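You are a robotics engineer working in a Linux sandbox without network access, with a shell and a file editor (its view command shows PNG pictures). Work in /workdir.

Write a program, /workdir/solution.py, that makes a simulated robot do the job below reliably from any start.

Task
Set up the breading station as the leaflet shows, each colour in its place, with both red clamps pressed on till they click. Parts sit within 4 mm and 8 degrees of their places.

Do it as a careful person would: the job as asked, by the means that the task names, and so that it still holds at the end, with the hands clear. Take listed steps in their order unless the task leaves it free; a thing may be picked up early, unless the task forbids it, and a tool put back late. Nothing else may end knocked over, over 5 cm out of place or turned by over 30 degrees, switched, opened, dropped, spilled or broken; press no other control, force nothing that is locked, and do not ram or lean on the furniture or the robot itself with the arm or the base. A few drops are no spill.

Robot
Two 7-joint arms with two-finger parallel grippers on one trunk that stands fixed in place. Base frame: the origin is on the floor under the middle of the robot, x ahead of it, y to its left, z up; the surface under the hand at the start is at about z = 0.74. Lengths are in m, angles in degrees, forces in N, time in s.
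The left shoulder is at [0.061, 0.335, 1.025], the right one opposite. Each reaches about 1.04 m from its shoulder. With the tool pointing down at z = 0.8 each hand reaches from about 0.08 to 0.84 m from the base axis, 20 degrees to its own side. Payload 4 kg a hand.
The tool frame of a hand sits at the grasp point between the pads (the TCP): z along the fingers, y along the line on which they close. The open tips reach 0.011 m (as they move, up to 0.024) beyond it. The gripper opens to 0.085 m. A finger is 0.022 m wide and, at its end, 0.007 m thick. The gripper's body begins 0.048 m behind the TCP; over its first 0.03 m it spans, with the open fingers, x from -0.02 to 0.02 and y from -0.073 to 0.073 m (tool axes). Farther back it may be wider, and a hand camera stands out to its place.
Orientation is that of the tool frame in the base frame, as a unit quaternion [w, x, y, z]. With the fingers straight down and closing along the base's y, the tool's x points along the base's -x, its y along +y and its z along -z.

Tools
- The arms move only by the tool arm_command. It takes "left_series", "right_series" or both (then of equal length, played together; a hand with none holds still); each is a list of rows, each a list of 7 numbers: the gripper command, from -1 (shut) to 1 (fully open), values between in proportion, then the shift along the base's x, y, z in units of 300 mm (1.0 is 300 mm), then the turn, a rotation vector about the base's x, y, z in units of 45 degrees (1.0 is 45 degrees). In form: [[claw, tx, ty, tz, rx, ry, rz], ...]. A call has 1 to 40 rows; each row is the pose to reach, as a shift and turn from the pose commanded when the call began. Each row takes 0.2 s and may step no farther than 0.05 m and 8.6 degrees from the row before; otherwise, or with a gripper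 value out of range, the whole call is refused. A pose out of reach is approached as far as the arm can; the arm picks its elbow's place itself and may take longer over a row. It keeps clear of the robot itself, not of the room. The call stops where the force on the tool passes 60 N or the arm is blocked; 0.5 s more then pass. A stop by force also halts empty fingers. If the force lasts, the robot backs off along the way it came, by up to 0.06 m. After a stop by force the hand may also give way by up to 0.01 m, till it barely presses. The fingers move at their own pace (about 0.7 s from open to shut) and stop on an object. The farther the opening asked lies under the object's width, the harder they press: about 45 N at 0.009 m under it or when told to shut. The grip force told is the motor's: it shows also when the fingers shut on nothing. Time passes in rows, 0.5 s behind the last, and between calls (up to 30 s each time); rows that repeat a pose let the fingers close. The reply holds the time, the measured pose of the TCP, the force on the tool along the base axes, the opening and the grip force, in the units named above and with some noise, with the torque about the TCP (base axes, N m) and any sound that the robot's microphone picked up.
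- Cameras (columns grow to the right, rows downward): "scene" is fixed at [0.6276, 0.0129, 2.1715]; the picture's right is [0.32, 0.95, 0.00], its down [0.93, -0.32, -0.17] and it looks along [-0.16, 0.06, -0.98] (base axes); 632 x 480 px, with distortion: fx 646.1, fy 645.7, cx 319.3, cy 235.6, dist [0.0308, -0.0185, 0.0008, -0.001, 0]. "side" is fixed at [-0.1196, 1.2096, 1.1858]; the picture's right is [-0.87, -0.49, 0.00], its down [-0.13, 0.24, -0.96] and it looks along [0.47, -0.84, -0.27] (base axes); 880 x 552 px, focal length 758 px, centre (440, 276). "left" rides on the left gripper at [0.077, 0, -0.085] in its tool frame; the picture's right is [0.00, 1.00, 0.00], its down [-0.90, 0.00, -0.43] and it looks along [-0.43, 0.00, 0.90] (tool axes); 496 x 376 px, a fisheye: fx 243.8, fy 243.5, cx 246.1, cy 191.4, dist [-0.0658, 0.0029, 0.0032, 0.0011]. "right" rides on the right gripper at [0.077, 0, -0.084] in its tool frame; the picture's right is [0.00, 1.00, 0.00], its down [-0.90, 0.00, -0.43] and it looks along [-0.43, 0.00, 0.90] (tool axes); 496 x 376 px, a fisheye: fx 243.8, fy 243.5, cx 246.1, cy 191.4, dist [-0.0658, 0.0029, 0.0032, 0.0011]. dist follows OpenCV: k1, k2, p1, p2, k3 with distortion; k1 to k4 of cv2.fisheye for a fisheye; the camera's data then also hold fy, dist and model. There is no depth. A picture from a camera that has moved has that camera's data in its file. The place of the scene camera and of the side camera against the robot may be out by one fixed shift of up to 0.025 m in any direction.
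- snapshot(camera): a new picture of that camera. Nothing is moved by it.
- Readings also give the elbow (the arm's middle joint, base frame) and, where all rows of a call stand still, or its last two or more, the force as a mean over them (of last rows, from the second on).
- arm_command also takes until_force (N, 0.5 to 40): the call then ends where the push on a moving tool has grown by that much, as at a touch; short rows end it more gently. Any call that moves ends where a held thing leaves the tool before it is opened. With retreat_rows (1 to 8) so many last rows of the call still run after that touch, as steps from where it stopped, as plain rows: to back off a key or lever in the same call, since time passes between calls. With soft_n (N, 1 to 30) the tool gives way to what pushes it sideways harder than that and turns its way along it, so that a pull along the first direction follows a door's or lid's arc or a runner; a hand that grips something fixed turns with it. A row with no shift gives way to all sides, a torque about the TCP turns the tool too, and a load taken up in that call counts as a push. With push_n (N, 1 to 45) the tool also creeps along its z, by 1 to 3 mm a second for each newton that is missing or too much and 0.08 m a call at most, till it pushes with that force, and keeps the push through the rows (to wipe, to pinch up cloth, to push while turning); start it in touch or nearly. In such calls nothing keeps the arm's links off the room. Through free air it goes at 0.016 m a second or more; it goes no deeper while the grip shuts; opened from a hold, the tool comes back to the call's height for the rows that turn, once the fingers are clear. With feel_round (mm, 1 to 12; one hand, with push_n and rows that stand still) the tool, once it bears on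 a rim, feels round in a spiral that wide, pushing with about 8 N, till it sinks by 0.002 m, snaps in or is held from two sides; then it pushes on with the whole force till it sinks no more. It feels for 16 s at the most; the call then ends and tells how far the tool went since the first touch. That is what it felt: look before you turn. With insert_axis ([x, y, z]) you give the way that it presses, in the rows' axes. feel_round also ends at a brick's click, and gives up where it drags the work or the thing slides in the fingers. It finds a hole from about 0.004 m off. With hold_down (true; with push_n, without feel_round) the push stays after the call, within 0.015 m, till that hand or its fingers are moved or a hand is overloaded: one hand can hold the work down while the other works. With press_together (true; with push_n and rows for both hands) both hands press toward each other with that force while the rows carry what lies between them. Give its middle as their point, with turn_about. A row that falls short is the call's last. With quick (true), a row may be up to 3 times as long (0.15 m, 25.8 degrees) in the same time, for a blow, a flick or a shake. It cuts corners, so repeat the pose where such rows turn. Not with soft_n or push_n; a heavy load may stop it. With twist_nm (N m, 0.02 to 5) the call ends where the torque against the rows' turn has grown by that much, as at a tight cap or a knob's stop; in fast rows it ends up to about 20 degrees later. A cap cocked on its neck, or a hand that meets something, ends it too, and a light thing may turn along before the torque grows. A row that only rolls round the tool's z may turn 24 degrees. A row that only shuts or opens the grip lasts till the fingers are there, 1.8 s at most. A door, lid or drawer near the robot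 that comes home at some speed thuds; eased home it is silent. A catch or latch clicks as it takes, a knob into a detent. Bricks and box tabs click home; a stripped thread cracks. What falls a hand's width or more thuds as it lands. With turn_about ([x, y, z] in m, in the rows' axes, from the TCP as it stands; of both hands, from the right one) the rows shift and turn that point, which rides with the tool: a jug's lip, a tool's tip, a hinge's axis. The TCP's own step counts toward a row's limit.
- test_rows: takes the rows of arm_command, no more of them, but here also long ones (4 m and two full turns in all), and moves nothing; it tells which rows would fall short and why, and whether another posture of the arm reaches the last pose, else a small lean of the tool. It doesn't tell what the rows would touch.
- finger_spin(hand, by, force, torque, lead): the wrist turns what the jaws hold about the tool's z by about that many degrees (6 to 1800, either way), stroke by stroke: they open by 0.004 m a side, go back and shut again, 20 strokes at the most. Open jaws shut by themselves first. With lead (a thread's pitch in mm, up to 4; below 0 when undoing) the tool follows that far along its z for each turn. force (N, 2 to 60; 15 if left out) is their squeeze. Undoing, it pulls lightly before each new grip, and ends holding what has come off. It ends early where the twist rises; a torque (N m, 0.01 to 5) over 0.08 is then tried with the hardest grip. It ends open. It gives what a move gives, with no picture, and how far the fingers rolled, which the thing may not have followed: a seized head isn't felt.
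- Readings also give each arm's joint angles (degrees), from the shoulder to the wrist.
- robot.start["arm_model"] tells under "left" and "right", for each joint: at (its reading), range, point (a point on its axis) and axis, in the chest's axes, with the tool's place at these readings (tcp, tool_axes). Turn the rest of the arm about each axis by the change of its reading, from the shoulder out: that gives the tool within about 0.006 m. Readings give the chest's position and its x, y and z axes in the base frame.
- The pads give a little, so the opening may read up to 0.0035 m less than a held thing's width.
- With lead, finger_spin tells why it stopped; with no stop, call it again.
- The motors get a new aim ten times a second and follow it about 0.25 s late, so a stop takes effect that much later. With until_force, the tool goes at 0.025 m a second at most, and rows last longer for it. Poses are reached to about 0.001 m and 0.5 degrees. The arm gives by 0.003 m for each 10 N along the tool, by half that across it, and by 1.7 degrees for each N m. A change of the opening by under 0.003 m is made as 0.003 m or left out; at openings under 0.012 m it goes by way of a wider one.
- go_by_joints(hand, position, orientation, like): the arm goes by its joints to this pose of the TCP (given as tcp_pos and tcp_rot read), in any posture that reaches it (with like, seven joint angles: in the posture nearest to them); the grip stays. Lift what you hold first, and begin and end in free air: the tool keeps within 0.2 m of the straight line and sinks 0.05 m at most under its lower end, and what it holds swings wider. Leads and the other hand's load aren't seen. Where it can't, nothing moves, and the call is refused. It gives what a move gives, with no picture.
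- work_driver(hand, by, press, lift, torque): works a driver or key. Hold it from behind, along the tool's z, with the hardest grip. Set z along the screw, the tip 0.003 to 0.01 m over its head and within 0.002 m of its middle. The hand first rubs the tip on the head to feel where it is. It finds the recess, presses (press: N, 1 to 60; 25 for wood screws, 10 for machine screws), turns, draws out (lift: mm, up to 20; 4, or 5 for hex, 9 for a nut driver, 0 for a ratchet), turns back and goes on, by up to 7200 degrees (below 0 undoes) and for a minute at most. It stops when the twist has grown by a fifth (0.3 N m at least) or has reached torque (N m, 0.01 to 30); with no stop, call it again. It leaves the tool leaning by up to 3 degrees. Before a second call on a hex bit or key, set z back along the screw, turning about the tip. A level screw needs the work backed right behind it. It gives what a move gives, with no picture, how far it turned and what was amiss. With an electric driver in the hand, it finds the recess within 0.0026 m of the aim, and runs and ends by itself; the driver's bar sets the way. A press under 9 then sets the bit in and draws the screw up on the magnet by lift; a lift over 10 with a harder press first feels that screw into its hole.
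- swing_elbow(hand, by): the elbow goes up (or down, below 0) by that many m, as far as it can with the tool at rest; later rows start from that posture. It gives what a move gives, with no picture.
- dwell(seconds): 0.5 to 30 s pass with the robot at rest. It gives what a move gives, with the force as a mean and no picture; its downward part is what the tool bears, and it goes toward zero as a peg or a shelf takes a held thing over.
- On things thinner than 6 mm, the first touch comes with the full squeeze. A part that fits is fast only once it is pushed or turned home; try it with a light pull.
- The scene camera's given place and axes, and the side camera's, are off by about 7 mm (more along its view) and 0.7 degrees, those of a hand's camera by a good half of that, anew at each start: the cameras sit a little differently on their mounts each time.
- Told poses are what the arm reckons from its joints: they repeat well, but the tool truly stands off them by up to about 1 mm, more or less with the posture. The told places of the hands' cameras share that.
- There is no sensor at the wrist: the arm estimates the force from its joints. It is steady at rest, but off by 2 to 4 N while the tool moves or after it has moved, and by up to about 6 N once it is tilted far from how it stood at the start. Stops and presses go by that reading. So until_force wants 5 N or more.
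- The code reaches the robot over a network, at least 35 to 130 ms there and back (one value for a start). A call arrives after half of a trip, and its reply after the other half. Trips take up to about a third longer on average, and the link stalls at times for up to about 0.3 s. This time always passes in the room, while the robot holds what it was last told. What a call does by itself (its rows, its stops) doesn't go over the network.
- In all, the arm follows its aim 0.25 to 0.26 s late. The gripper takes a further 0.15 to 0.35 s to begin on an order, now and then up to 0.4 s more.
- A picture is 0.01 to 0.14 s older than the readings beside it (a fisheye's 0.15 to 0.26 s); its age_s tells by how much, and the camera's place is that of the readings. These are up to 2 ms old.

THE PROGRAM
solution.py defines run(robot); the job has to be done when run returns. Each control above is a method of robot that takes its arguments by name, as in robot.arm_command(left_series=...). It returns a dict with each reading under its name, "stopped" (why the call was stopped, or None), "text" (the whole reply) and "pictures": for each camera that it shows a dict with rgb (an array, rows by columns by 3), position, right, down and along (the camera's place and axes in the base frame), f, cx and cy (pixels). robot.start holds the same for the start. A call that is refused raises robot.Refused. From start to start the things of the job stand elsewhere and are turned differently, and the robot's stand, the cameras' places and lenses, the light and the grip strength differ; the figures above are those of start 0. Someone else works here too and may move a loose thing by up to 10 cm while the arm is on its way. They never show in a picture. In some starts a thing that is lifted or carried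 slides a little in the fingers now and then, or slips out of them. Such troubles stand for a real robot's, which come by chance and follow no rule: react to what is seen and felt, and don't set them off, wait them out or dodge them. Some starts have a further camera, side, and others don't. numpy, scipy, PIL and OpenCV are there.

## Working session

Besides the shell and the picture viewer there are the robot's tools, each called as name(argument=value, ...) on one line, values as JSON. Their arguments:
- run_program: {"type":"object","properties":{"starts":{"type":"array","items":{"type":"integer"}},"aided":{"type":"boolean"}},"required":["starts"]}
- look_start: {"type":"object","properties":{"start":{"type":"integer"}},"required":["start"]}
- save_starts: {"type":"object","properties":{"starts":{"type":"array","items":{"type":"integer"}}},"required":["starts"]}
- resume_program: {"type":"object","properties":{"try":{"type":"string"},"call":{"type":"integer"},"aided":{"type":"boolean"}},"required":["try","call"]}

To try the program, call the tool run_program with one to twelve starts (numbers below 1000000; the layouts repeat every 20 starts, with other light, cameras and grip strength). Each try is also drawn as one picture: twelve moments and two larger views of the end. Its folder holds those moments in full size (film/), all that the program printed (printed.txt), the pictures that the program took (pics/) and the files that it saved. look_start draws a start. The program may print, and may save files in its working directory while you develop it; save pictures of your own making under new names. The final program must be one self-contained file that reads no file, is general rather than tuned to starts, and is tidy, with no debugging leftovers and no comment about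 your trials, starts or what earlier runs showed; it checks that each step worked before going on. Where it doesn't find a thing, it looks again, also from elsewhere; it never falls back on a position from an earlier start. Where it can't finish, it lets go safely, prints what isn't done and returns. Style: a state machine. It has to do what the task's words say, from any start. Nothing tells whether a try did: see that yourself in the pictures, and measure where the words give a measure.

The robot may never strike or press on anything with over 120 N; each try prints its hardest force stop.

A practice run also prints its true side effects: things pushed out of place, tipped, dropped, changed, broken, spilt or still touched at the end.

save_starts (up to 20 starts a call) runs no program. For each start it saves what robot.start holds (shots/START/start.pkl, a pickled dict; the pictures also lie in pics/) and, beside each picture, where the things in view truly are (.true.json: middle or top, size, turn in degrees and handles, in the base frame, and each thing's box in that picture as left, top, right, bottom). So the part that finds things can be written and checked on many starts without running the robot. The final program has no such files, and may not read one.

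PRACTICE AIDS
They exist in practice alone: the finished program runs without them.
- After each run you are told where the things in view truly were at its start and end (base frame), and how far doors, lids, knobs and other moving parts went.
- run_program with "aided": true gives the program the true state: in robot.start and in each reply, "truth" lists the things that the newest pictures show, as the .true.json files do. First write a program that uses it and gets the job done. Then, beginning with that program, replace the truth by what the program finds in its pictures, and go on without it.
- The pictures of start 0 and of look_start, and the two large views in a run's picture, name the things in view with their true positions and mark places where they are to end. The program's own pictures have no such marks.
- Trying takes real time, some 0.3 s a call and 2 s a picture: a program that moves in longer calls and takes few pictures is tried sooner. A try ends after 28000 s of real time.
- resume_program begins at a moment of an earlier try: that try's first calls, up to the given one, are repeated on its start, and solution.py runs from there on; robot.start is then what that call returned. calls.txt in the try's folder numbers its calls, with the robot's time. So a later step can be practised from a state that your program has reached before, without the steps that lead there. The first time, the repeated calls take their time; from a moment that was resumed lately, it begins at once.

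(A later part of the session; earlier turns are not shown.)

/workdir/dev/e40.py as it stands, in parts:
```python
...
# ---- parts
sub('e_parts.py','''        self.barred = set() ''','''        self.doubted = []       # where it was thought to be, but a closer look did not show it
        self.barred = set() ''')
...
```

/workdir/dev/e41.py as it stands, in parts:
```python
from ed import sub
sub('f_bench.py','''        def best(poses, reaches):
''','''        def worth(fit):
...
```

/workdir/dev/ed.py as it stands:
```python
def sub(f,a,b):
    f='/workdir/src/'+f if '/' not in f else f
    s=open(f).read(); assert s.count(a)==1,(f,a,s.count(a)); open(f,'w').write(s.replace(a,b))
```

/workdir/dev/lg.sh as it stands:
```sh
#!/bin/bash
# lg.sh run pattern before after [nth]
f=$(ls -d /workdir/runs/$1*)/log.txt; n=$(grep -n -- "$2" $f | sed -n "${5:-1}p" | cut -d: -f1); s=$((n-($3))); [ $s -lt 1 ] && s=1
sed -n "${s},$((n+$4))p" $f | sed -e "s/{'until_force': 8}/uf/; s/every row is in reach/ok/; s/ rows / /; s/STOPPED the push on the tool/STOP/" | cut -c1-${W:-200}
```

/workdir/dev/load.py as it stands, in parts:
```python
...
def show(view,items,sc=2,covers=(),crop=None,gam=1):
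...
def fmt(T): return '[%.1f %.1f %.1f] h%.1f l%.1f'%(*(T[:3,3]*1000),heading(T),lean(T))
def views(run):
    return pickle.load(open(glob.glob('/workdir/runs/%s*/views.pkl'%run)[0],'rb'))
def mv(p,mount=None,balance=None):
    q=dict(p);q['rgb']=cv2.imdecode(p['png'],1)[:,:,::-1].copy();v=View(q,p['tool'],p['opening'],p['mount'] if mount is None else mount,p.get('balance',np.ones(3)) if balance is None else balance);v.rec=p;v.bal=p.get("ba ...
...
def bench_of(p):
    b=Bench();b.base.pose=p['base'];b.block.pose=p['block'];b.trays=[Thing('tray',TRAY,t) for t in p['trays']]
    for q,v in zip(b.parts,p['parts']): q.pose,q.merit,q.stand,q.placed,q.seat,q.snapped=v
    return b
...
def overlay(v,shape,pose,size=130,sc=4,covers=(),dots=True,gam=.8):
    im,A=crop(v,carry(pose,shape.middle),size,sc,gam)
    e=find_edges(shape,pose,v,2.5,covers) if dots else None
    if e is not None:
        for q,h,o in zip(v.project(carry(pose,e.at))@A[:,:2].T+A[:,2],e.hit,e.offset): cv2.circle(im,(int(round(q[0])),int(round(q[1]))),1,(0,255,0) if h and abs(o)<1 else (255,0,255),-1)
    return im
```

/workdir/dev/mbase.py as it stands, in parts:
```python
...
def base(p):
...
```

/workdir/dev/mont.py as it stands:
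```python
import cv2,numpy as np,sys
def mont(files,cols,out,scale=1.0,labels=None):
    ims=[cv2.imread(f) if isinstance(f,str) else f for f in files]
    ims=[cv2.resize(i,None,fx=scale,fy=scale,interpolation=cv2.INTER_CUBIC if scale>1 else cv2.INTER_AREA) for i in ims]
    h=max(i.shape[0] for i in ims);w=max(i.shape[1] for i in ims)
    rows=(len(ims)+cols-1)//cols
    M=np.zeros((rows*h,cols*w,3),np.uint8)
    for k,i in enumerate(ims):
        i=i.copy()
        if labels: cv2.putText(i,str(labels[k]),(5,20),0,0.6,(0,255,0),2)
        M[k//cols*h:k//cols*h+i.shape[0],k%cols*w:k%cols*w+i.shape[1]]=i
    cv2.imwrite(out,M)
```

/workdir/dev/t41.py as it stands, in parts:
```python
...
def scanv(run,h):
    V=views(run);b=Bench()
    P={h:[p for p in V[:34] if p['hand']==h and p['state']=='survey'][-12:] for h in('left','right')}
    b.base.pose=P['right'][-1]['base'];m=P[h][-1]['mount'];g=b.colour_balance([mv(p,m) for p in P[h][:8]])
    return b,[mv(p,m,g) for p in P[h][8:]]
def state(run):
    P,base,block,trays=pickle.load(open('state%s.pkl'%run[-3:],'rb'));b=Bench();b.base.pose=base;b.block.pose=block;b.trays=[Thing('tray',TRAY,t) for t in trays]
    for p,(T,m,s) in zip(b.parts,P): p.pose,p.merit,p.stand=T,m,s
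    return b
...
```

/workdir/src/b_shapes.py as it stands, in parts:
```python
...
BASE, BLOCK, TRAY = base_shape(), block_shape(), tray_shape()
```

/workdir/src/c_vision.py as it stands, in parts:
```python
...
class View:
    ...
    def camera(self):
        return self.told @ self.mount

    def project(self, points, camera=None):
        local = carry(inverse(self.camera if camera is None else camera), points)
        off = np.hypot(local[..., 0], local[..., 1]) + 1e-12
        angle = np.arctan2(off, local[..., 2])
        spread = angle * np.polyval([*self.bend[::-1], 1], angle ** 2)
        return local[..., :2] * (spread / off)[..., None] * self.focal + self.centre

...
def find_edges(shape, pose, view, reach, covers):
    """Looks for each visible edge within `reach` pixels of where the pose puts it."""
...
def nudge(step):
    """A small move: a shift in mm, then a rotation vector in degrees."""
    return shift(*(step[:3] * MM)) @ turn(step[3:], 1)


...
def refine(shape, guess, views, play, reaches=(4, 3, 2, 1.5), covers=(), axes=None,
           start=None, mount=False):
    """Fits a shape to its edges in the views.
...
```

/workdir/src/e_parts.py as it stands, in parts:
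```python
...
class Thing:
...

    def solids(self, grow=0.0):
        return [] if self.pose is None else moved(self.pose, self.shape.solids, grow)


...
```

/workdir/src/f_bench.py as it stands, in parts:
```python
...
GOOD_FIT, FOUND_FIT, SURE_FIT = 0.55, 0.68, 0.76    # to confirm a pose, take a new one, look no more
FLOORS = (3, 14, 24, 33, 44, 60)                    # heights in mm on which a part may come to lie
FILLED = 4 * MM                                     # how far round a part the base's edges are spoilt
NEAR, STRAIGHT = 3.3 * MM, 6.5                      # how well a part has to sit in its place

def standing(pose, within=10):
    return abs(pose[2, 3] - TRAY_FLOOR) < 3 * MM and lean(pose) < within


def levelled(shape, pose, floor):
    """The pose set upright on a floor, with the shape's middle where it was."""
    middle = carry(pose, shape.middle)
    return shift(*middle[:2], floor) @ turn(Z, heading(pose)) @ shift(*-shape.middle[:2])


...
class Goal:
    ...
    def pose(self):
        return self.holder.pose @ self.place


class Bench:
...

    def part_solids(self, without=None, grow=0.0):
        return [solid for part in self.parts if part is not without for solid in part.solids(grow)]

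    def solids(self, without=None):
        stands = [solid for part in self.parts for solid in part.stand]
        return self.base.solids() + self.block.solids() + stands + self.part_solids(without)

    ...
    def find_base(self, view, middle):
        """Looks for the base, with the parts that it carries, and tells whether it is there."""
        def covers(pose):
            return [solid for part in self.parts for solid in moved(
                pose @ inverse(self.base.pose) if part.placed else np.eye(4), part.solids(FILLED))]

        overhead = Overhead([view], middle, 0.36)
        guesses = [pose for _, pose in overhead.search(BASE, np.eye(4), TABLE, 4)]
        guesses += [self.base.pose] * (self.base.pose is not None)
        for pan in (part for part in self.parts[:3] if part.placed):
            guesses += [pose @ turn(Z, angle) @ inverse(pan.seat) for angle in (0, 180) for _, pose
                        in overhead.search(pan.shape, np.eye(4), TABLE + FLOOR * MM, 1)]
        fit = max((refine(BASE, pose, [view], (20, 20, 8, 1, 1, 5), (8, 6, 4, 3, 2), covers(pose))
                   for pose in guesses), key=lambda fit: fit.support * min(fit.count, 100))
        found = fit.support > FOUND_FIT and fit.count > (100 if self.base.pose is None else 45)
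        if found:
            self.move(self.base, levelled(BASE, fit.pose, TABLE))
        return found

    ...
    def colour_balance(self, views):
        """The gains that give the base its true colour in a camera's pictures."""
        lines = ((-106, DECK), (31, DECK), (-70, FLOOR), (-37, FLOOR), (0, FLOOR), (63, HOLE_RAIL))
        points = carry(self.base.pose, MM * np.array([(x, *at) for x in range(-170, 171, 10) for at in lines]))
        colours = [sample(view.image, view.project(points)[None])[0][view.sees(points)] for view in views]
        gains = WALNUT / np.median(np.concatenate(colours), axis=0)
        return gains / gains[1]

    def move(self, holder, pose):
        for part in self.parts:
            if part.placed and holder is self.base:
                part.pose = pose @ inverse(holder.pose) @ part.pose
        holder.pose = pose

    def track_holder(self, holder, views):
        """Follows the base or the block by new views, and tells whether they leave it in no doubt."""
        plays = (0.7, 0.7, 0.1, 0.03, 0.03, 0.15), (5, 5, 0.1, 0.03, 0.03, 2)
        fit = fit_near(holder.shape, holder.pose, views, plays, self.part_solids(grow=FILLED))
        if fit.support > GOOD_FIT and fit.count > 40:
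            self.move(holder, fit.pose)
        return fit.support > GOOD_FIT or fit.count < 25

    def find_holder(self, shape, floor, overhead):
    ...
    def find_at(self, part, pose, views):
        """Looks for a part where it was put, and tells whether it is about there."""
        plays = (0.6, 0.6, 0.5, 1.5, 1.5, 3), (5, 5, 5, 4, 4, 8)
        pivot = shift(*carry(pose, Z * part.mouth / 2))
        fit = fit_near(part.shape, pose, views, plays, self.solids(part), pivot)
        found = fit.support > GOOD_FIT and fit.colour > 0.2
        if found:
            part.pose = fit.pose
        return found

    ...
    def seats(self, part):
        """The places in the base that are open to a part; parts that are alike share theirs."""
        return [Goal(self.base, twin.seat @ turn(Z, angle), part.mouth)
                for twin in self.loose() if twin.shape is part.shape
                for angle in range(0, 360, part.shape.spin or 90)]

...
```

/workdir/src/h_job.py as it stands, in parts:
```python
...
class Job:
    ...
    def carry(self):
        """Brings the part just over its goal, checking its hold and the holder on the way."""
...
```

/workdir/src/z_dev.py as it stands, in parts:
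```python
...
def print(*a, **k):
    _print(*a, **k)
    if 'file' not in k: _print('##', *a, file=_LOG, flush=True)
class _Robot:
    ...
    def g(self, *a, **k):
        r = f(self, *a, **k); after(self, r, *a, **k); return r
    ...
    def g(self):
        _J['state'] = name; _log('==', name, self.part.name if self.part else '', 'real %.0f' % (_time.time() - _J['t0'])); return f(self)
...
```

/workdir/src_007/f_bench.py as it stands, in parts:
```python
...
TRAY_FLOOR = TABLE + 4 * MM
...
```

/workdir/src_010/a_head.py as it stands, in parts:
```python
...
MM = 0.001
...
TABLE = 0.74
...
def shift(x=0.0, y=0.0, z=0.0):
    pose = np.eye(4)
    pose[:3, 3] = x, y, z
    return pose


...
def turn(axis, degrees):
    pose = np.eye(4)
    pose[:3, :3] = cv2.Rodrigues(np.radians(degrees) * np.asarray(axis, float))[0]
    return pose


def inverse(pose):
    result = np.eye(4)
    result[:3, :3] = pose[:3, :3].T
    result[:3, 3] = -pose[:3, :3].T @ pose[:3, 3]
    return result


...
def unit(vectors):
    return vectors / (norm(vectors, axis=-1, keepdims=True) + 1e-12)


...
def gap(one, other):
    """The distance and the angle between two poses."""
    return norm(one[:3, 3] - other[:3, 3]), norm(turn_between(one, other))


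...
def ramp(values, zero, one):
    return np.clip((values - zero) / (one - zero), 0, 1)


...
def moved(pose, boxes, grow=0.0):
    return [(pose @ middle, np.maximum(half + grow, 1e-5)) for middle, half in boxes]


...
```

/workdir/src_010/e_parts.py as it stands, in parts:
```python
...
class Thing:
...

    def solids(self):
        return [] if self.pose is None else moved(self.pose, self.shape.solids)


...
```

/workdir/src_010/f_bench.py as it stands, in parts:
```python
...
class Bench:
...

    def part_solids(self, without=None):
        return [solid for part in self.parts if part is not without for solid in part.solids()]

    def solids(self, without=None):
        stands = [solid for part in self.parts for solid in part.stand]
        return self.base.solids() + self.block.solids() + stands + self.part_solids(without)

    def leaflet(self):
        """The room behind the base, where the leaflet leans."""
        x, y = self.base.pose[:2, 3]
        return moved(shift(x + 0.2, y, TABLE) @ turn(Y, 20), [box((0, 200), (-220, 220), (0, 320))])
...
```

```bash
cd /workdir/dev; cat > t43.py <<'E'
from t41 import *
import collections
runs=[os.path.basename(d) for d in sorted(glob.glob('../runs/010_*')+glob.glob('../runs/007_*')) if '201' not in d]
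S=collections.defaultdict(list)
for run in runs:
    b=state(run);_,vs=scanv(run,'left')
    for part in b.parts[:3]+b.parts[11:14]:
        if part.pose is None: continue
        for v in vs:
            e=find_edges(part.shape,part.pose,v,2.5,b.solids(part))
            if not e: continue
            d=norm(carry(part.pose,e.at)-v.camera[:3,3],axis=1);z=np.round(e.at[:,2]*1000);r=np.round(np.maximum(abs(e.at[:,0])/50,abs(e.at[:,1])/62.6),2)
            for a,zz,rr,dd,o,h in zip(e.at,z,r,d,e.offset,e.hit):
                k=('bottom' if zz<10 else 'outer' if rr>.98 else 'inner') if 'pan' in part.name else {85:'top',1:'foot',72:'b71',60:'b60',30:'b30'}.get(int(zz),'wall%d'%(0 if zz<30 else 1 if zz<60 else 2))
                S[part.name,k,dd>.29].append((o,h))
for k in sorted(S):
    R=np.array(S[k]);print('%-14s %-7s far=%d'%k,len(R),'hit %.2f'%R[:,1].mean(),'off %.2f'%np.median(R[R[:,1]>0,0]),'sup %.2f'%(R[:,1]*ramp(abs(R[:,0]),1.5,.5)).mean())
E
OMP_NUM_THREADS=1 python t43.py | paste - - | column -t | cut -c1-170
```

```text
bash: column: command not found
```

```bash
cd /workdir/dev; OMP_NUM_THREADS=1 python t43.py | paste - - | cut -c1-170
```

```text
black shaker   b30     far=0 156 hit 1.00 off 0.02 sup 0.94	black shaker   b30     far=1 335 hit 1.00 off -0.09 sup 0.99
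black shaker   b60     far=0 375 hit 1.00 off -0.07 sup 0.99	black shaker   b60     far=1 184 hit 1.00 off 0.00 sup 0.98
black shaker   b71     far=0 423 hit 1.00 off -0.13 sup 0.99	black shaker   b71     far=1 121 hit 1.00 off -0.18 sup 1.00
black shaker   foot    far=1 980 hit 0.96 off -0.05 sup 0.86	black shaker   top     far=0 675 hit 1.00 off -0.07 sup 0.89
black shaker   top     far=1 231 hit 1.00 off -0.21 sup 0.90	black shaker   wall0   far=0 38 hit 1.00 off -0.04 sup 0.87
black shaker   wall0   far=1 328 hit 0.98 off -0.48 sup 0.66	black shaker   wall1   far=0 262 hit 0.98 off 0.20 sup 0.68
black shaker   wall1   far=1 228 hit 1.00 off 0.10 sup 0.89	black shaker   wall2   far=0 266 hit 1.00 off -0.12 sup 0.94
black shaker   wall2   far=1 75 hit 1.00 off -0.34 sup 0.89	blue pan       bottom  far=0 56 hit 0.95 off -0.13 sup 0.60
blue pan       bottom  far=1 469 hit 0.98 off 0.10 sup 0.67	blue pan       inner   far=0 2868 hit 0.94 off 0.14 sup 0.86
blue pan       inner   far=1 3340 hit 0.98 off -0.00 sup 0.79	blue shaker    b30     far=0 113 hit 1.00 off -0.04 sup 1.00
blue shaker    b30     far=1 349 hit 1.00 off -0.13 sup 0.99	blue shaker    b60     far=0 236 hit 1.00 off -0.17 sup 0.99
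blue shaker    b60     far=1 252 hit 1.00 off -0.05 sup 0.99	blue shaker    b71     far=0 281 hit 1.00 off -0.10 sup 1.00
blue shaker    b71     far=1 186 hit 1.00 off -0.13 sup 0.99	blue shaker    foot    far=0 11 hit 1.00 off 0.13 sup 1.00
blue shaker    foot    far=1 965 hit 0.85 off -0.04 sup 0.63	blue shaker    top     far=0 711 hit 1.00 off -0.06 sup 0.90
blue shaker    top     far=1 275 hit 1.00 off -0.05 sup 0.96	blue shaker    wall0   far=0 82 hit 1.00 off -0.19 sup 0.72
blue shaker    wall0   far=1 317 hit 0.97 off -0.46 sup 0.61	blue shaker    wall1   far=0 281 hit 1.00 off -1.02 sup 0.47
blue shaker    wall1   far=1 221 hit 1.00 off 0.02 sup 0.76	blue shaker    wall2   far=0 242 hit 1.00 off -0.06 sup 0.95
blue shaker    wall2   far=1 100 hit 1.00 off -0.02 sup 0.97	purple shaker  b30     far=0 158 hit 1.00 off -0.07 sup 1.00
purple shaker  b30     far=1 328 hit 1.00 off -0.10 sup 1.00	purple shaker  b60     far=0 413 hit 1.00 off -0.09 sup 0.99
purple shaker  b60     far=1 125 hit 1.00 off 0.06 sup 0.97	purple shaker  b71     far=0 438 hit 1.00 off -0.09 sup 1.00
purple shaker  b71     far=1 59 hit 1.00 off -0.26 sup 0.98	purple shaker  foot    far=0 21 hit 1.00 off 0.03 sup 0.75
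purple shaker  foot    far=1 1037 hit 0.99 off -0.08 sup 0.84	purple shaker  top     far=0 1047 hit 1.00 off -0.28 sup 0.75
purple shaker  top     far=1 51 hit 1.00 off 0.08 sup 0.91	purple shaker  wall0   far=0 92 hit 1.00 off -0.26 sup 0.77
purple shaker  wall0   far=1 353 hit 0.97 off -0.63 sup 0.59	purple shaker  wall1   far=0 388 hit 1.00 off -0.46 sup 0.58
purple shaker  wall1   far=1 180 hit 1.00 off -0.03 sup 0.84	purple shaker  wall2   far=0 370 hit 0.99 off 0.04 sup 0.88
purple shaker  wall2   far=1 31 hit 1.00 off -0.13 sup 0.95	white pan      bottom  far=0 113 hit 0.95 off 0.94 sup 0.46
white pan      bottom  far=1 528 hit 0.96 off -0.08 sup 0.66	white pan      inner   far=0 5190 hit 0.96 off 0.38 sup 0.87
white pan      inner   far=1 2529 hit 0.96 off 0.47 sup 0.84	yellow pan     bottom  far=0 90 hit 1.00 off 1.00 sup 0.37
yellow pan     bottom  far=1 470 hit 0.98 off -0.12 sup 0.49	yellow pan     inner   far=0 4657 hit 1.00 off 0.19 sup 0.95
yellow pan     inner   far=1 2286 hit 1.00 off 0.23 sup 0.93	
```

```bash
cd /workdir/dev; cat > t44.py <<'E'
from t41 import *
_fn=fit_near;L=[]
def fit_near(*a,**k):
    f=_fn(*a,**k);L.append(f);return f
import load;load.fit_near=fit_near
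for run in sys.argv[1:]:
    V=views('010_start'+run);b0=state(run);G={}
    for h in('left','right'):
        P=[p for p in V[:34] if p['hand']==h and p['state']=='survey'][-12:];G[h]=b0.colour_balance([mv(p,P[-1]['mount']) for p in P[:8]])
    cur=b0.base.pose;R=[];bad=[];seat=[]
    for i,p in enumerate(V):
        if p['state'] not in('carry','inspect','find_base') or i<26: continue
        b=bench_of(p);part=b.parts[p['index']];v=mv(p,None,G[p['hand']]);vs=[v]
        if p['state']=='find_base':
            if len(bad)<14:
                t=time.time();ok=b.find_base(v,b.base.pose[:3,3]);bad.append('FB%d %s %.0fmm %.0fs'%(i,ok,gap(b.base.pose,b0.base.pose)[0]*1000,time.time()-t))
            continue
        if p['state']=='inspect':
            if V[i-1]['state']!='inspect': continue
            vs=[mv(V[i-1],None,G[p['hand']]),v]
        if norm(part.pose[:2,3]-cur[:2,3])>.2: continue
        b.move(b.base,cur);ok=b.track_holder(b.base,vs);f=L[-1];cur=b.base.pose
        R.append((f.support,f.count,*(cur[:2,3]-b0.base.pose[:2,3])*1000))
        if not ok or f.support<.65: bad.append('%d %s %s %.2f n%d'%(i,part.name,ok,f.support,f.count))
        if p['state']=='inspect':
            goal=min(b.seats(part),key=lambda g:gap(g.pose,part.pose)[0]+gap(g.pose,part.pose)[1]/1000);part.snapped=part.snaps
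            found=b.find_at(part,goal.pose,vs);m=shift(*part.shape.middle);d,a=gap(part.pose@m,goal.pose@m)
            if d>2e-3 or not found or L[-1].support<.7: seat.append('%s %s %.1fmm %.1fdeg sup %.2f'%(part.name,found,d*1000,a,L[-1].support))
    R=np.array(R)
    if len(R): print(run,'n',len(R),'sup',np.percentile(R[:,0],[0,10,50]).round(2),'count',np.percentile(R[:,1],[0,10,50]),'dx',R[:,2].min().round(1),R[:,2].max().round(1),'dy',R[:,3].min().round(1),R[:,3].max().round(1),'\n   ',bad,'\n   ',seat,flush=True)
E
export OMP_NUM_THREADS=1 OPENBLAS_NUM_THREADS=1; (python t44.py 301 304 305 306 > o1.txt 2>&1 & python t44.py 314 317 313 > o2.txt 2>&1; wait); cat o1.txt o2.txt
```

```text
301 n 52 sup [0.89 0.93 0.98] count [ 15.  45. 142.] dx -0.4 0.4 dy -0.3 0.6 
    [] 
    ['yellow sign True 2.6mm 2.9deg sup 0.91']
304 n 48 sup [0.88 0.93 0.97] count [ 18.   41.2 134. ] dx -0.9 1.4 dy -1.4 0.3 
    [] 
    ['black shaker True 0.3mm 0.7deg sup 0.65']
305 n 61 sup [0.79 0.86 0.94] count [15. 30. 99.] dx -1.2 0.9 dy -0.5 1.2 
    [] 
    ['orange spoon True 3.2mm 4.3deg sup 0.85']
306 n 51 sup [0.85 0.91 0.98] count [ 18.  45. 118.] dx -0.7 1.2 dy -1.0 1.0 
    [] 
    ['blue sign True 2.1mm 3.1deg sup 0.93', 'yellow sign True 4.7mm 0.1deg sup 0.92', 'yellow sign True 2.1mm 3.6deg sup 0.93']
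314 n 59 sup [0.6  0.78 0.94] count [ 26.   49.8 102. ] dx -0.6 4.9 dy -1.9 1.6 
    ['42 blue pan True 0.60 n67'] 
    ['white pan True 2.1mm 1.3deg sup 0.95', 'yellow sign True 2.0mm 3.4deg sup 0.97', 'blue shaker True 3.7mm 7.4deg sup 0.84', 'purple shaker True 0.4mm 0.6deg sup 0.56']
317 n 56 sup [0.51 0.88 0.97] count [ 27.  43. 138.] dx -0.5 1.7 dy -1.4 0.4 
    ['189 green spoon True 0.55 n27', 'FB190 True 1mm 1s', 'FB191 False 1mm 2s', 'FB192 True 3mm 2s', 'FB193 True 2mm 2s', 'FB194 False 1mm 2s', 'FB195 True 1mm 2s', 'FB204 True 1mm 2s', 'FB205 False 1mm 2s', 'FB206 False 1mm 2s', 'FB207 True 2mm 2s', 'FB208 False 1mm 2s', 'FB209 True 1mm 2s', '217 green spoon False 0.54 n67', '231 green spoon False 0.51 n27', '245 green spoon True 0.60 n30'] 
    []
313 n 48 sup [0.84 0.91 0.96] count [ 28.   63.8 144.5] dx -0.0 1.1 dy -0.5 1.1 
    ['FB332 True 1mm 2s', 'FB333 False 1mm 2s', 'FB334 False 1mm 2s', 'FB335 True 2mm 2s', 'FB336 False 1mm 2s', 'FB337 True 2mm 2s'] 
    []
```

```bash
cd /workdir/dev; cat > t45.py <<'E'
from t41 import *
ims=[]
for run,idx in (('314',(32,33,42)),('317',(189,217,231))):
    V=views('010_start'+run);b0=state(run)
    for i in idx:
        p=V[i];b=bench_of(p);v=mv(p);b.move(b.base,b0.base.pose);cov=b.part_solids(grow=FILLED)
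        f=refine(BASE,b.base.pose,[v],(0.7,0.7,0.1,0.03,0.03,0.15),covers=cov);print(run,i,p['state'],p['part'],fmt(f.pose),fmt(b0.base.pose),'%.2f %d'%(f.support,f.count))
        ims.append(show(v,[(BASE,f.pose)],1.6,cov,gam=.8)[:520,60:730])
cv2.imwrite('../view/a.png',np.vstack([np.hstack(ims[k:k+2]) for k in (0,2,4)]))
E
OMP_NUM_THREADS=1 python t45.py
```

```text
314 32 carry white pan [590.7 -53.5 739.6] h-90.5 l0.1 [589.7 -52.2 739.6] h-90.4 l0.1 0.72 28
314 33 carry white pan [590.9 -53.4 739.6] h-90.6 l0.1 [589.7 -52.2 739.6] h-90.4 l0.1 0.62 69
314 42 carry blue pan [591.9 -52.4 739.6] h-90.5 l0.1 [589.7 -52.2 739.6] h-90.4 l0.1 0.40 68
317 189 carry green spoon [546.0 148.1 739.4] h-90.7 l0.0 [545.9 147.9 739.4] h-90.8 l0.0 0.60 29
317 217 carry green spoon [546.0 148.7 739.4] h-90.8 l0.0 [545.9 147.9 739.4] h-90.8 l0.0 0.41 26
317 231 carry green spoon [546.4 149.3 739.4] h-90.7 l0.0 [545.9 147.9 739.4] h-90.8 l0.0 0.50 27
```

View /workdir/view/a.png

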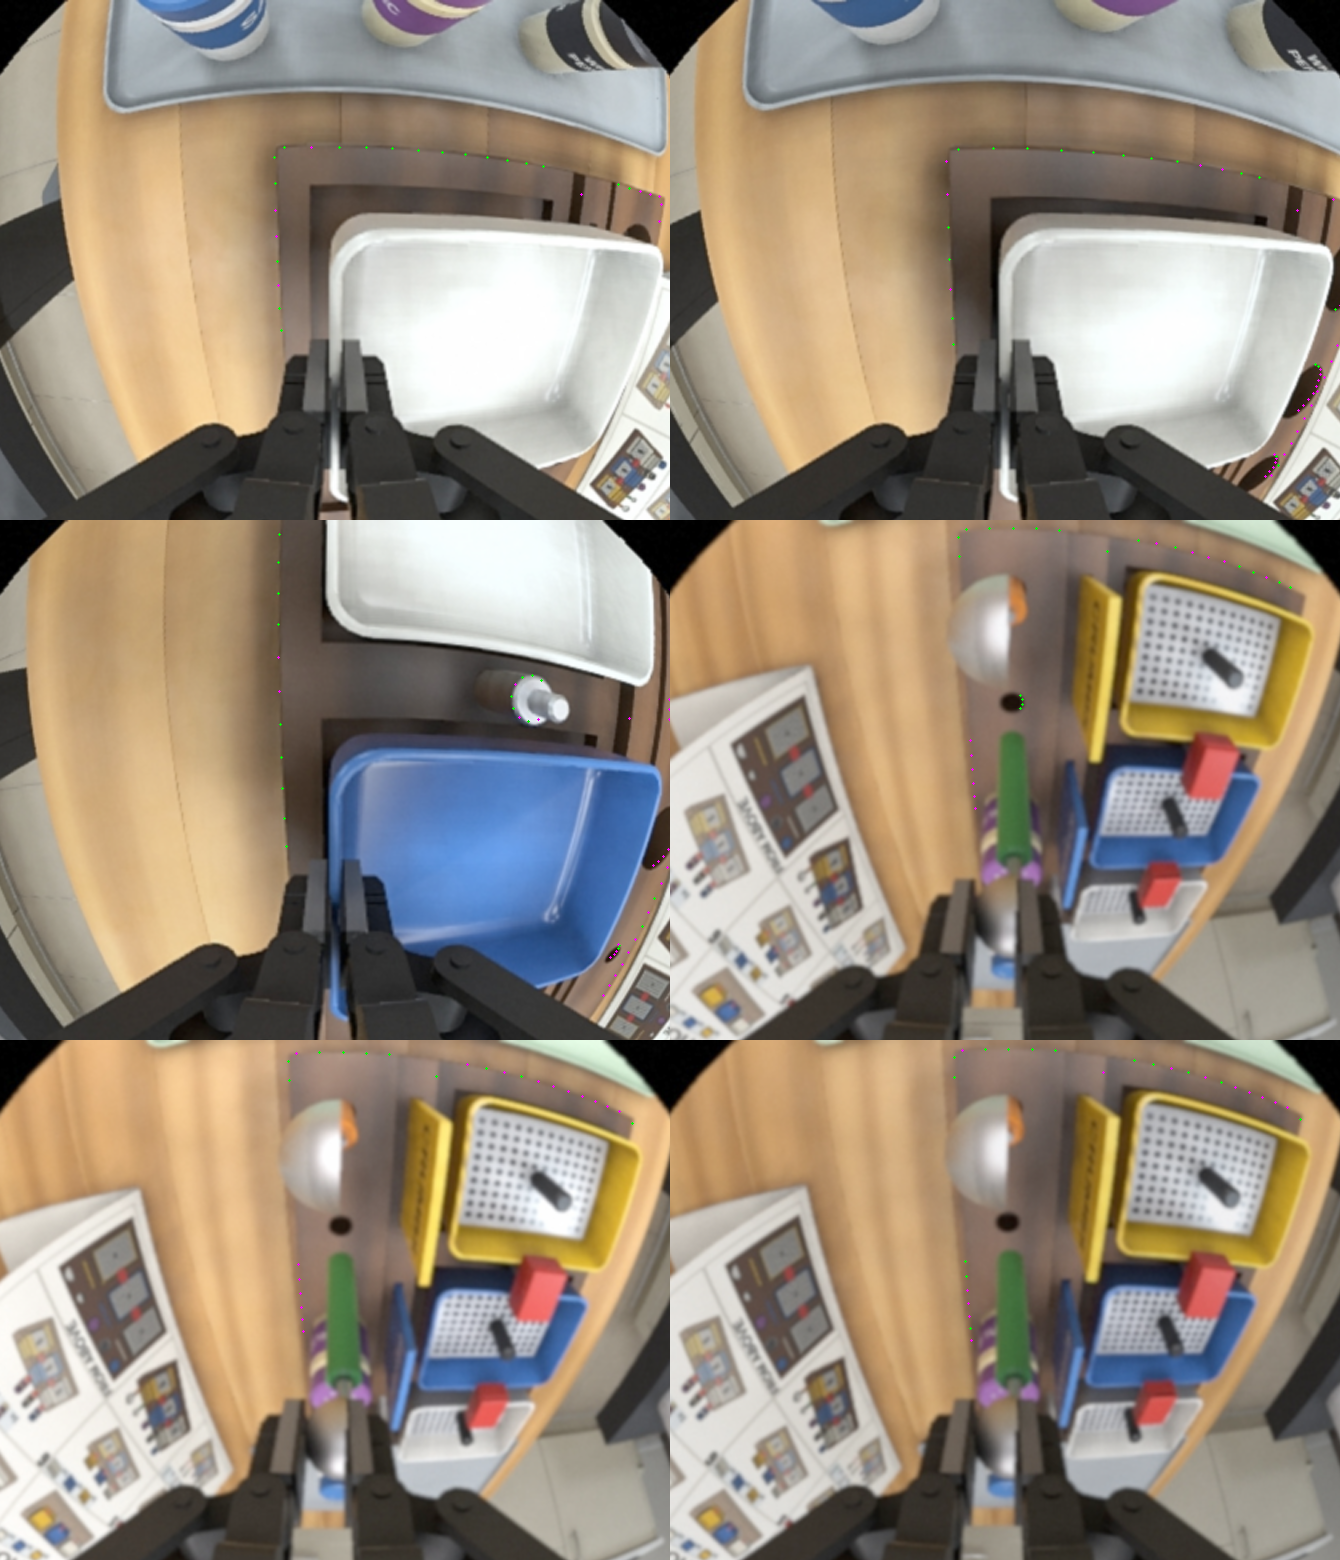

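```bash
cd /workdir/dev; cat > t46.py <<'E'
from t41 import *
from scipy.optimize import least_squares
runs=[os.path.basename(d) for d in sorted(glob.glob('../runs/010_*'))]
for run in runs:
  V=views(run)
  for h in('left','right'):
    P=[p for p in V[:34] if p['hand']==h and p['state']=='survey'][-12:];base=P[-1]['base'];vs=[mv(p,P[-1]['mount']) for p in P[:8]]
    M=[(v,find_edges(BASE,base,v,2.5,[])) for v in vs];f0,c0,k0=vs[0].focal.copy(),vs[0].centre.copy(),vs[0].bend.copy()
    def res(x,lens):
        out=[]
        for v,e in M:
            v.focal=f0*(1+x[10]*.01*lens)*(1,1+x[14]*.01*lens);v.centre=c0+x[11:13]*lens;v.bend=k0+(x[13]*.01*lens,0,0,0)
            out.append(((v.project(carry(base@nudge(np.r_[x[6:8],0,0,0,x[8]]),e.at),v.camera@nudge(x[:6]))-e.found)*e.across).sum(1)[e.hit]+x[9])
        return np.r_[np.concatenate(out),x[10:]*.05]
    a=least_squares(res,np.zeros(15),args=(0,),loss='cauchy',f_scale=.4);b=least_squares(res,np.zeros(15),args=(1,),loss='cauchy',f_scale=.4)
    r=np.concatenate([norm(e.found-c0,axis=1)[e.hit] for v,e in M])
    print(run[-3:],h[0],'cost %.0f -> %.0f'%(a.cost,b.cost),'f%% %.2f c %.2f %.2f k1 %.4f asp %.2f'%(b.x[10],b.x[11],b.x[12],b.x[13]*.01,b.x[14]),'mount',b.x[:6].round(2),'r95 %.0f'%np.percentile(r,95))
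E
OMP_NUM_THREADS=1 python t46.py
```

```text
301 l cost 104 -> 103 f% -0.10 c -0.15 0.17 k1 -0.0002 asp -0.08 mount [ 0.02  0.06  0.5  -0.03 -0.04  0.  ] r95 207
301 r cost 101 -> 100 f% -0.30 c 0.43 -0.39 k1 0.0024 asp -0.09 mount [0.04 0.25 0.78 0.16 0.1  0.01] r95 181
302 l cost 123 -> 121 f% -0.26 c 0.44 0.21 k1 0.0020 asp -0.12 mount [-0.07  0.32  0.77  0.01  0.13 -0.01] r95 207
302 r cost 101 -> 99 f% 0.34 c 0.96 0.19 k1 -0.0019 asp 0.01 mount [-0.01 -0.24 -0.9  -0.1   0.25  0.01] r95 179
304 l cost 114 -> 114 f% 0.09 c 0.41 0.05 k1 -0.0009 asp -0.02 mount [ 0.04 -0.08 -0.16 -0.03  0.1   0.  ] r95 204
304 r cost 109 -> 108 f% 0.05 c 0.38 -1.08 k1 -0.0006 asp -0.08 mount [-0.1   0.01 -0.01  0.27  0.11  0.03] r95 178
305 l cost 131 -> 128 f% -0.58 c 0.20 0.06 k1 0.0036 asp -0.14 mount [ 0.01 -0.05  1.67 -0.02  0.04 -0.02] r95 192
305 r cost 100 -> 100 f% 0.12 c -0.21 -0.14 k1 -0.0004 asp -0.02 mount [-0.1  -0.01 -0.33  0.03 -0.04  0.01] r95 199
306 l cost 127 -> 124 f% -0.61 c 0.73 0.97 k1 0.0046 asp -0.00 mount [-0.1   0.31  1.42 -0.17  0.2   0.02] r95 202
306 r cost 112 -> 109 f% -0.03 c 0.91 0.01 k1 -0.0011 asp -0.14 mount [-0.04  0.21  0.37  0.04  0.23  0.02] r95 174
313 l cost 107 -> 106 f% -0.00 c 0.37 0.24 k1 -0.0003 asp -0.07 mount [-0.   -0.01  0.18 -0.07  0.09  0.  ] r95 205
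313 r cost 117 -> 116 f% -0.25 c 0.60 -0.10 k1 0.0006 asp -0.03 mount [-0.02  0.02  0.74  0.04  0.15  0.03] r95 181
314 l cost 103 -> 100 f% 0.48 c 1.16 0.35 k1 -0.0022 asp 0.05 mount [ 0.04 -0.25 -1.23 -0.14  0.28  0.03] r95 210
314 r cost 92 -> 91 f% 0.52 c 0.33 0.03 k1 -0.0025 asp -0.03 mount [-0.15 -0.26 -1.36 -0.07  0.12  0.  ] r95 178
317 l cost 95 -> 93 f% -0.35 c 0.87 0.17 k1 0.0015 asp -0.03 mount [ 0.09  0.09  0.99 -0.02  0.2   0.  ] r95 198
317 r cost 119 -> 119 f% -0.08 c 0.15 0.14 k1 -0.0004 asp -0.02 mount [ 0.08 -0.07  0.29 -0.05  0.02  0.01] r95 185
```

```bash
cd /workdir; for f in runs/010_*/log.txt; do grep "calibrate" $f | head -2 | awk '{printf "%s %s %s %s   ", $3,$4,$5,$6}'; echo; done; W=150 dev/lg.sh 010_start314 "view 42$" 2 10; cd dev; cat > t47.py <<'E'
from t41 import *
V=views('010_start314');p=V[42];b=bench_of(p);v=mv(p)
T=shift(.591,-.0533,.7397)@turn(Z,-90.55);cov=b.part_solids()
im=show(v,[(BASE,T)],3,cov,gam=.7)
cv2.imwrite('../view/a.png',im[:, 300:])
E
OMP_NUM_THREADS=1 python t47.py
```

```text
[461.1 46.5 739.6] h-87.2   [461.0 46.2 739.6] h-87.1   
[488.8 1.9 740.4] h-91.7   [488.9 2.6 739.3] h-91.6   
[434.0 -0.1 739.7] h-90.0   [433.4 0.0 739.9] h-90.2   
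[482.5 4.2 738.9] h91.5   [481.7 3.5 739.9] h91.3   
[462.8 -54.1 740.1] h-90.3   [462.4 -54.9 740.0] h-90.3   
[438.1 147.7 739.8] h-86.6   [438.0 147.5 739.1] h-86.6   
[591.0 -52.6 740.9] h-90.5   [589.7 -52.2 739.6] h-90.4   
[546.2 147.5 739.9] h-90.8   [545.9 147.9 739.4] h-90.8   
   110 t223 l 1  -> [0.493, -0.051, 0.8317] F[0.7, 1.8, -0.5] w2.7 j[62, 48, 33, 82, -26, 54, -113]  
   111 t225 l 5 uf -> [0.4927, -0.0524, 0.8165] F[0.7, 0.1, 0.6] w2.7 j[61, 49, 32, 82, -26, 52, -112]  
   112 view 42
      fit kept [554.6 -53.6 775.6] h-90.9 l0.4 sup 0.92 n 83 col 0.94 merit 0.92 sh [-0.3 -0.3 -0. ] tn [ 0.3 -0.2  0.2] tries 1
   holder base True [592.8 -53.0 740.2] h-90.7 l0.2 sup 0.73 n 116 col 0.24 merit 0.46
== insert blue pan real 379
   113 t226 l 2 uf -> [0.4942, -0.0514, 0.8142] F[0.0, 2.2, -0.6] w2.7 j[61, 49, 32, 82, -26, 51, -112]  
   114 t228 l 8 uf -> [0.4942, -0.0519, 0.8019] F[0.9, 1.6, 1.6] w2.7 j[61, 50, 32, 82, -27, 50, -112]  
   115 view 43
      fit kept [555.8 -52.3 761.0] h-90.3 l0.4 sup 0.89 n 69 col 0.95 merit 0.89 sh [-0.1 -0.6  0. ] tn [ 0.2 -0.2  0.2] tries 1
== release blue pan real 387
   116 t230 l 2  -> [0.4941, -0.052, 0.8008] F[-0.1, 1.6, 2.5] w20.8 j[60, 51, 32, 82, -27, 51, -112]  
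   117 t231 l 3  -> [0.4923, -0.0518, 0.8211] F[0.3, 1.3, 0.8] w20.8 j[61, 49, 33, 81, -26, 53, -113]  
```

View /workdir/view/a.png

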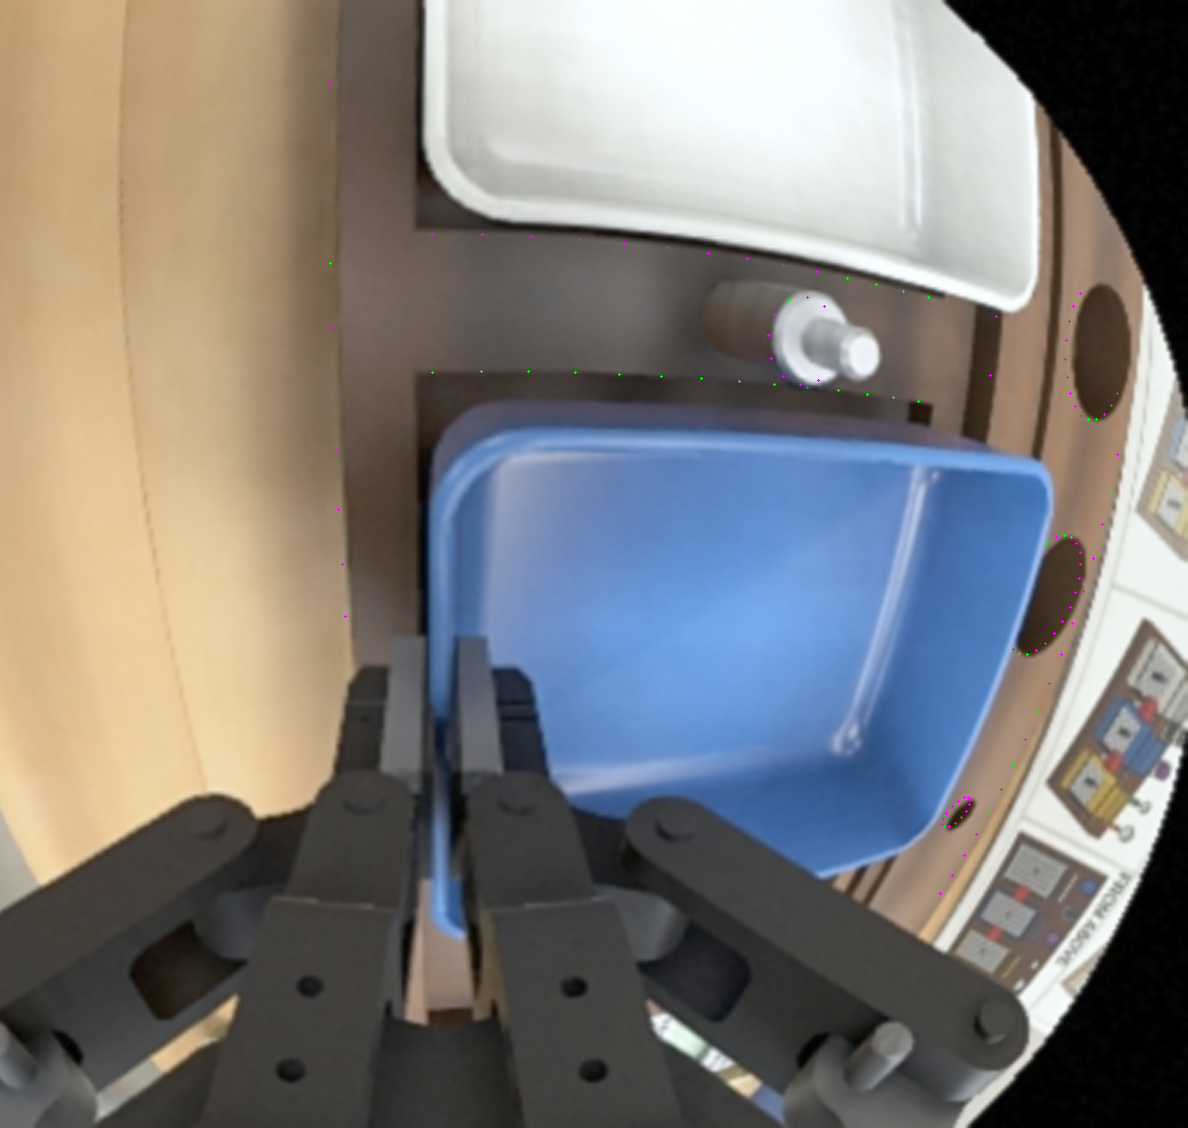

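```bash
cd /workdir/dev; cat > e43.py <<'E'
from ed import sub
sub('f_bench.py','''        plays = (0.7, 0.7, 0.1, 0.03, 0.03, 0.15), (5, 5, 0.1, 0.03, 0.03, 2)
        fit = fit_near(holder.shape, holder.pose, views, plays, self.part_solids(grow=FILLED))
        if fit.support > GOOD_FIT and fit.count > 40:
            self.move(holder, fit.pose)
        return fit.support > GOOD_FIT or fit.count < 25
''','''        guess = levelled(holder.shape, holder.pose, TABLE if holder is self.base else TRAY_FLOOR)
        plays = (1, 1, 0.5, 0.1, 0.1, 0.2), (5, 5, 1, 0.5, 0.5, 2)
        fit = fit_near(holder.shape, guess, views, plays, self.covers())
        if fit.support > FOUND_FIT and fit.count > 35:
            self.move(holder, fit.pose)
        return fit.support > 0.45 or fit.count < 35
''')
sub('f_bench.py','''    def part_solids(self, without=None, grow=0.0):
        return [solid for part in self.parts if part is not without for solid in part.solids(grow)]
''','''    def part_solids(self, without=None):
        return [solid for part in self.parts if part is not without for solid in part.solids()]

    def covers(self, base=None):
        """What spoils the edges of the base, where it is or at another pose: the parts on it, with
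        the rims of the openings that they fill, and the others."""
        step = np.eye(4) if base is None or self.base.pose is None else base @ inverse(self.base.pose)
        return [solid for part in self.parts
                for solid in (moved(step, part.solids(), 4 * MM) if part.placed else part.solids())]
''')
sub('f_bench.py','''        def covers(pose):
            return [solid for part in self.parts for solid in moved(
                pose @ inverse(self.base.pose) if part.placed else np.eye(4), part.solids(FILLED))]

''','')
sub('f_bench.py','(8, 6, 4, 3, 2), covers(pose))','(8, 6, 4, 3, 2), self.covers(pose))')
sub('f_bench.py','''FILLED = 4 * MM                                     # how far round a part the base's edges are spoilt
''','')
sub('e_parts.py','''    def solids(self, grow=0.0):
        return [] if self.pose is None else moved(self.pose, self.shape.solids, grow)
''','''    def solids(self):
        return [] if self.pose is None else moved(self.pose, self.shape.solids)
''')
sub('f_bench.py','''        plays = (0.6, 0.6, 0.5, 1.5, 1.5, 3), (5, 5, 5, 4, 4, 8)
        pivot = shift(*carry(pose, Z * part.mouth / 2))
        fit = fit_near(part.shape, pose, views, plays, self.solids(part), pivot)
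''','''        covers, pivot = self.solids(part), shift(*carry(pose, Z * part.mouth / 2))
        plays = (0.6, 0.6, 0.5, 1, 1, 3), (0.6, 0.6, 0.5, 5, 5, 5)
        fit = fit_near(part.shape, pose, views, plays, covers, pivot)
        if fit.support < FOUND_FIT - 0.06:
            fit = fit_near(part.shape, fit.pose, views, (plays[0], (5, 5, 5, 4, 4, 8)), covers)
''')
E
python e43.py; export OMP_NUM_THREADS=1 OPENBLAS_NUM_THREADS=1; (python t44.py 301 304 305 306 > o1.txt 2>&1 & python t44.py 314 317 313 > o2.txt 2>&1; wait); cat o1.txt o2.txt
```

```text
301 n 52 sup [0.82 0.9  0.97] count [ 23.   51.4 145. ] dx -0.5 0.3 dy -0.2 0.6 
    [] 
    []
304 n 48 sup [0.81 0.91 0.97] count [ 27.   48.9 138.5] dx -0.9 1.3 dy -1.1 0.3 
    [] 
    ['black shaker True 0.4mm 0.7deg sup 0.67']
305 n 61 sup [0.78 0.87 0.95] count [ 29.  37. 100.] dx -1.3 0.9 dy -0.8 1.2 
    [] 
    ['orange spoon True 3.1mm 3.9deg sup 0.84']
306 n 51 sup [0.81 0.87 0.97] count [ 22.  50. 127.] dx -0.8 0.9 dy -0.9 1.0 
    [] 
    ['yellow sign True 2.2mm 3.5deg sup 0.91', 'yellow sign True 2.0mm 3.7deg sup 0.94']
314 n 59 sup [0.79 0.81 0.94] count [ 27.   60.6 110. ] dx -0.7 2.5 dy -1.5 1.8 
    [] 
    ['white pan True 2.1mm 0.9deg sup 0.97', 'yellow sign True 2.1mm 3.6deg sup 0.96', 'blue shaker True 0.5mm 0.8deg sup 0.70', 'purple shaker False 2.2mm 0.3deg sup 0.54']
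317 n 56 sup [0.45 0.82 0.95] count [ 27.   44.5 151.5] dx -0.5 0.9 dy -0.8 0.5 
    ['189 green spoon True 0.55 n27', 'FB190 True 1mm 2s', 'FB191 False 1mm 2s', 'FB192 True 2mm 2s', 'FB193 True 2mm 2s', 'FB194 False 1mm 2s', 'FB195 True 1mm 2s', '203 green spoon True 0.60 n27', 'FB204 True 1mm 2s', 'FB205 False 1mm 2s', 'FB206 True 1mm 1s', 'FB207 True 2mm 1s', 'FB208 False 1mm 1s', 'FB209 True 1mm 1s', '217 green spoon True 0.45 n28', '231 green spoon True 0.54 n27', '245 green spoon True 0.45 n28'] 
    []
313 n 48 sup [0.84 0.89 0.97] count [ 34.   72.7 153. ] dx -0.1 1.0 dy -0.5 1.0 
    ['FB332 True 2mm 1s', 'FB333 False 1mm 1s', 'FB334 False 1mm 1s', 'FB335 True 2mm 1s', 'FB336 False 1mm 1s', 'FB337 True 1mm 1s'] 
    []
```

```bash
cd /workdir/dev; cat > t48.py <<'E'
from t41 import *
import collections
S=collections.defaultdict(list)
for run in '301 304 305 306 314 317'.split():
    V=views('010_start'+run)
    for i,p in enumerate(V[:-1]):
        if p['state'] not in('inspect','approach','review'): continue
        b=bench_of(V[min(i+2,len(V)-1)]);v=None
        for part in b.parts[8:]:
            if part.pose is None or not(part.placed or standing(part.pose,2)) or (part.name!=p['part'] and p['state']!='review'): continue
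            v=v or mv(p);e=find_edges(part.shape,part.pose,v,2.5,b.solids(part))
            if not e: continue
            ray=unit(carry(part.pose,e.at)-v.camera[:3,3]);ang=np.degrees(np.arccos(abs(ray@part.pose[:3,2])))
            for a,an,o,h in zip(e.at,ang,e.offset,e.hit):
                k=np.flatnonzero((part.shape.at==a).all(1))
                if len(k): S[part.name.split()[1],'wall' if part.shape.along[k[0],2]>.9 else 'ring z%d'%round(a[2]*1000) if 'shaker' in part.name else 'ring',min(int(an//8)*8,32)].append((o,h))
for k in sorted(S):
    R=np.array(S[k]);print('%-7s %-8s ang %2d'%k,'n %4d'%len(R),'off %5.2f'%np.median(R[R[:,1]>0,0]),'sup %.2f'%(R[:,1]*ramp(abs(R[:,0]),1.5,.5)).mean())
E
OMP_NUM_THREADS=1 python t48.py | paste - - - | cut -c1-170
```

```text
shaker  ring z1  ang  8 n   39 off  0.09 sup 0.74	shaker  ring z1  ang 16 n  188 off -0.00 sup 0.83	shaker  ring z1  ang 24 n   24 off  0.16 sup 0.62
shaker  ring z30 ang  8 n    1 off -0.42 sup 1.00	shaker  ring z30 ang 16 n  221 off -0.04 sup 0.83	shaker  ring z30 ang 24 n  132 off -0.10 sup 0.92
shaker  ring z30 ang 32 n   73 off -0.06 sup 0.79	shaker  ring z60 ang  8 n    8 off -0.25 sup 0.91	shaker  ring z60 ang 16 n  298 off -0.09 sup 0.96
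shaker  ring z60 ang 24 n  155 off -0.11 sup 0.85	shaker  ring z60 ang 32 n  163 off -0.23 sup 0.80	shaker  ring z72 ang  8 n    2 off  1.05 sup 0.45
shaker  ring z72 ang 16 n  277 off -0.08 sup 0.95	shaker  ring z72 ang 24 n  172 off -0.13 sup 0.87	shaker  ring z72 ang 32 n  160 off  0.08 sup 0.85
shaker  ring z85 ang  0 n   29 off  0.23 sup 0.45	shaker  ring z85 ang  8 n  114 off -0.83 sup 0.50	shaker  ring z85 ang 16 n  242 off  0.10 sup 0.70
shaker  ring z85 ang 24 n  616 off -0.08 sup 0.78	shaker  ring z85 ang 32 n  700 off -0.22 sup 0.82	shaker  wall     ang  0 n   54 off  0.42 sup 0.71
shaker  wall     ang  8 n  183 off -0.40 sup 0.50	shaker  wall     ang 16 n  477 off -0.17 sup 0.60	shaker  wall     ang 24 n  533 off -0.15 sup 0.67
shaker  wall     ang 32 n  310 off -0.18 sup 0.67	sign    ring     ang  0 n  323 off  0.15 sup 0.70	sign    ring     ang  8 n  528 off  0.08 sup 0.83
sign    ring     ang 16 n 1061 off  0.04 sup 0.93	sign    ring     ang 24 n  755 off  0.02 sup 0.92	sign    ring     ang 32 n  643 off -0.03 sup 0.86
sign    wall     ang  0 n  145 off -0.40 sup 0.59	sign    wall     ang  8 n  514 off -0.04 sup 0.78	sign    wall     ang 16 n  505 off -0.03 sup 0.82
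sign    wall     ang 24 n  273 off -0.19 sup 0.75	sign    wall     ang 32 n  235 off -0.29 sup 0.61	spoon   ring     ang  0 n   13 off -0.41 sup 0.81
spoon   ring     ang  8 n  214 off -0.20 sup 0.63	spoon   ring     ang 16 n  321 off -0.06 sup 0.76	spoon   ring     ang 24 n  479 off -0.10 sup 0.87
spoon   ring     ang 32 n  594 off -0.25 sup 0.75	spoon   wall     ang  0 n   31 off  0.01 sup 0.71	spoon   wall     ang  8 n  181 off  0.12 sup 0.63
spoon   wall     ang 16 n  647 off  0.24 sup 0.80	spoon   wall     ang 24 n  271 off  0.14 sup 0.89	spoon   wall     ang 32 n  344 off -0.11 sup 0.83
```

```bash
cd /workdir/dev; cat > t49.py <<'E'
from t41 import *
ims=[]
for run,name,st in (('314','purple shaker','carry'),('301','blue shaker','carry'),('304','black shaker','carry'),('314','purple shaker','inspect'),('301','blue shaker','approach'),('304','black shaker','inspect')):
    V=views('010_start'+run);i=[i for i,p in enumerate(V) if p['part']==name and p['state']==st][0 if st=='carry' else -1]
    p=V[i];b=bench_of(p);v=mv(p);part=b.parts[p['index']]
    f=refine(part.shape,part.pose,[v],(1,1,.5,1,1,1),covers=b.solids(part));print(run,name,st,'%.2f'%f.support,f.count)
    ims.append(overlay(v,part.shape,f.pose@shift(z=0),150 if st=='carry' else 110,3 if st=='carry' else 4,b.solids(part))[:440,:440])
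cv2.imwrite('../view/a.png',np.vstack([np.hstack(ims[:3]),np.hstack(ims[3:])]))
E
OMP_NUM_THREADS=1 python t49.py
```

```text
314 purple shaker carry 0.71 48
301 blue shaker carry 0.91 72
304 black shaker carry 0.89 70
314 purple shaker inspect 0.71 35
301 blue shaker approach 0.89 78
304 black shaker inspect 0.61 53
```

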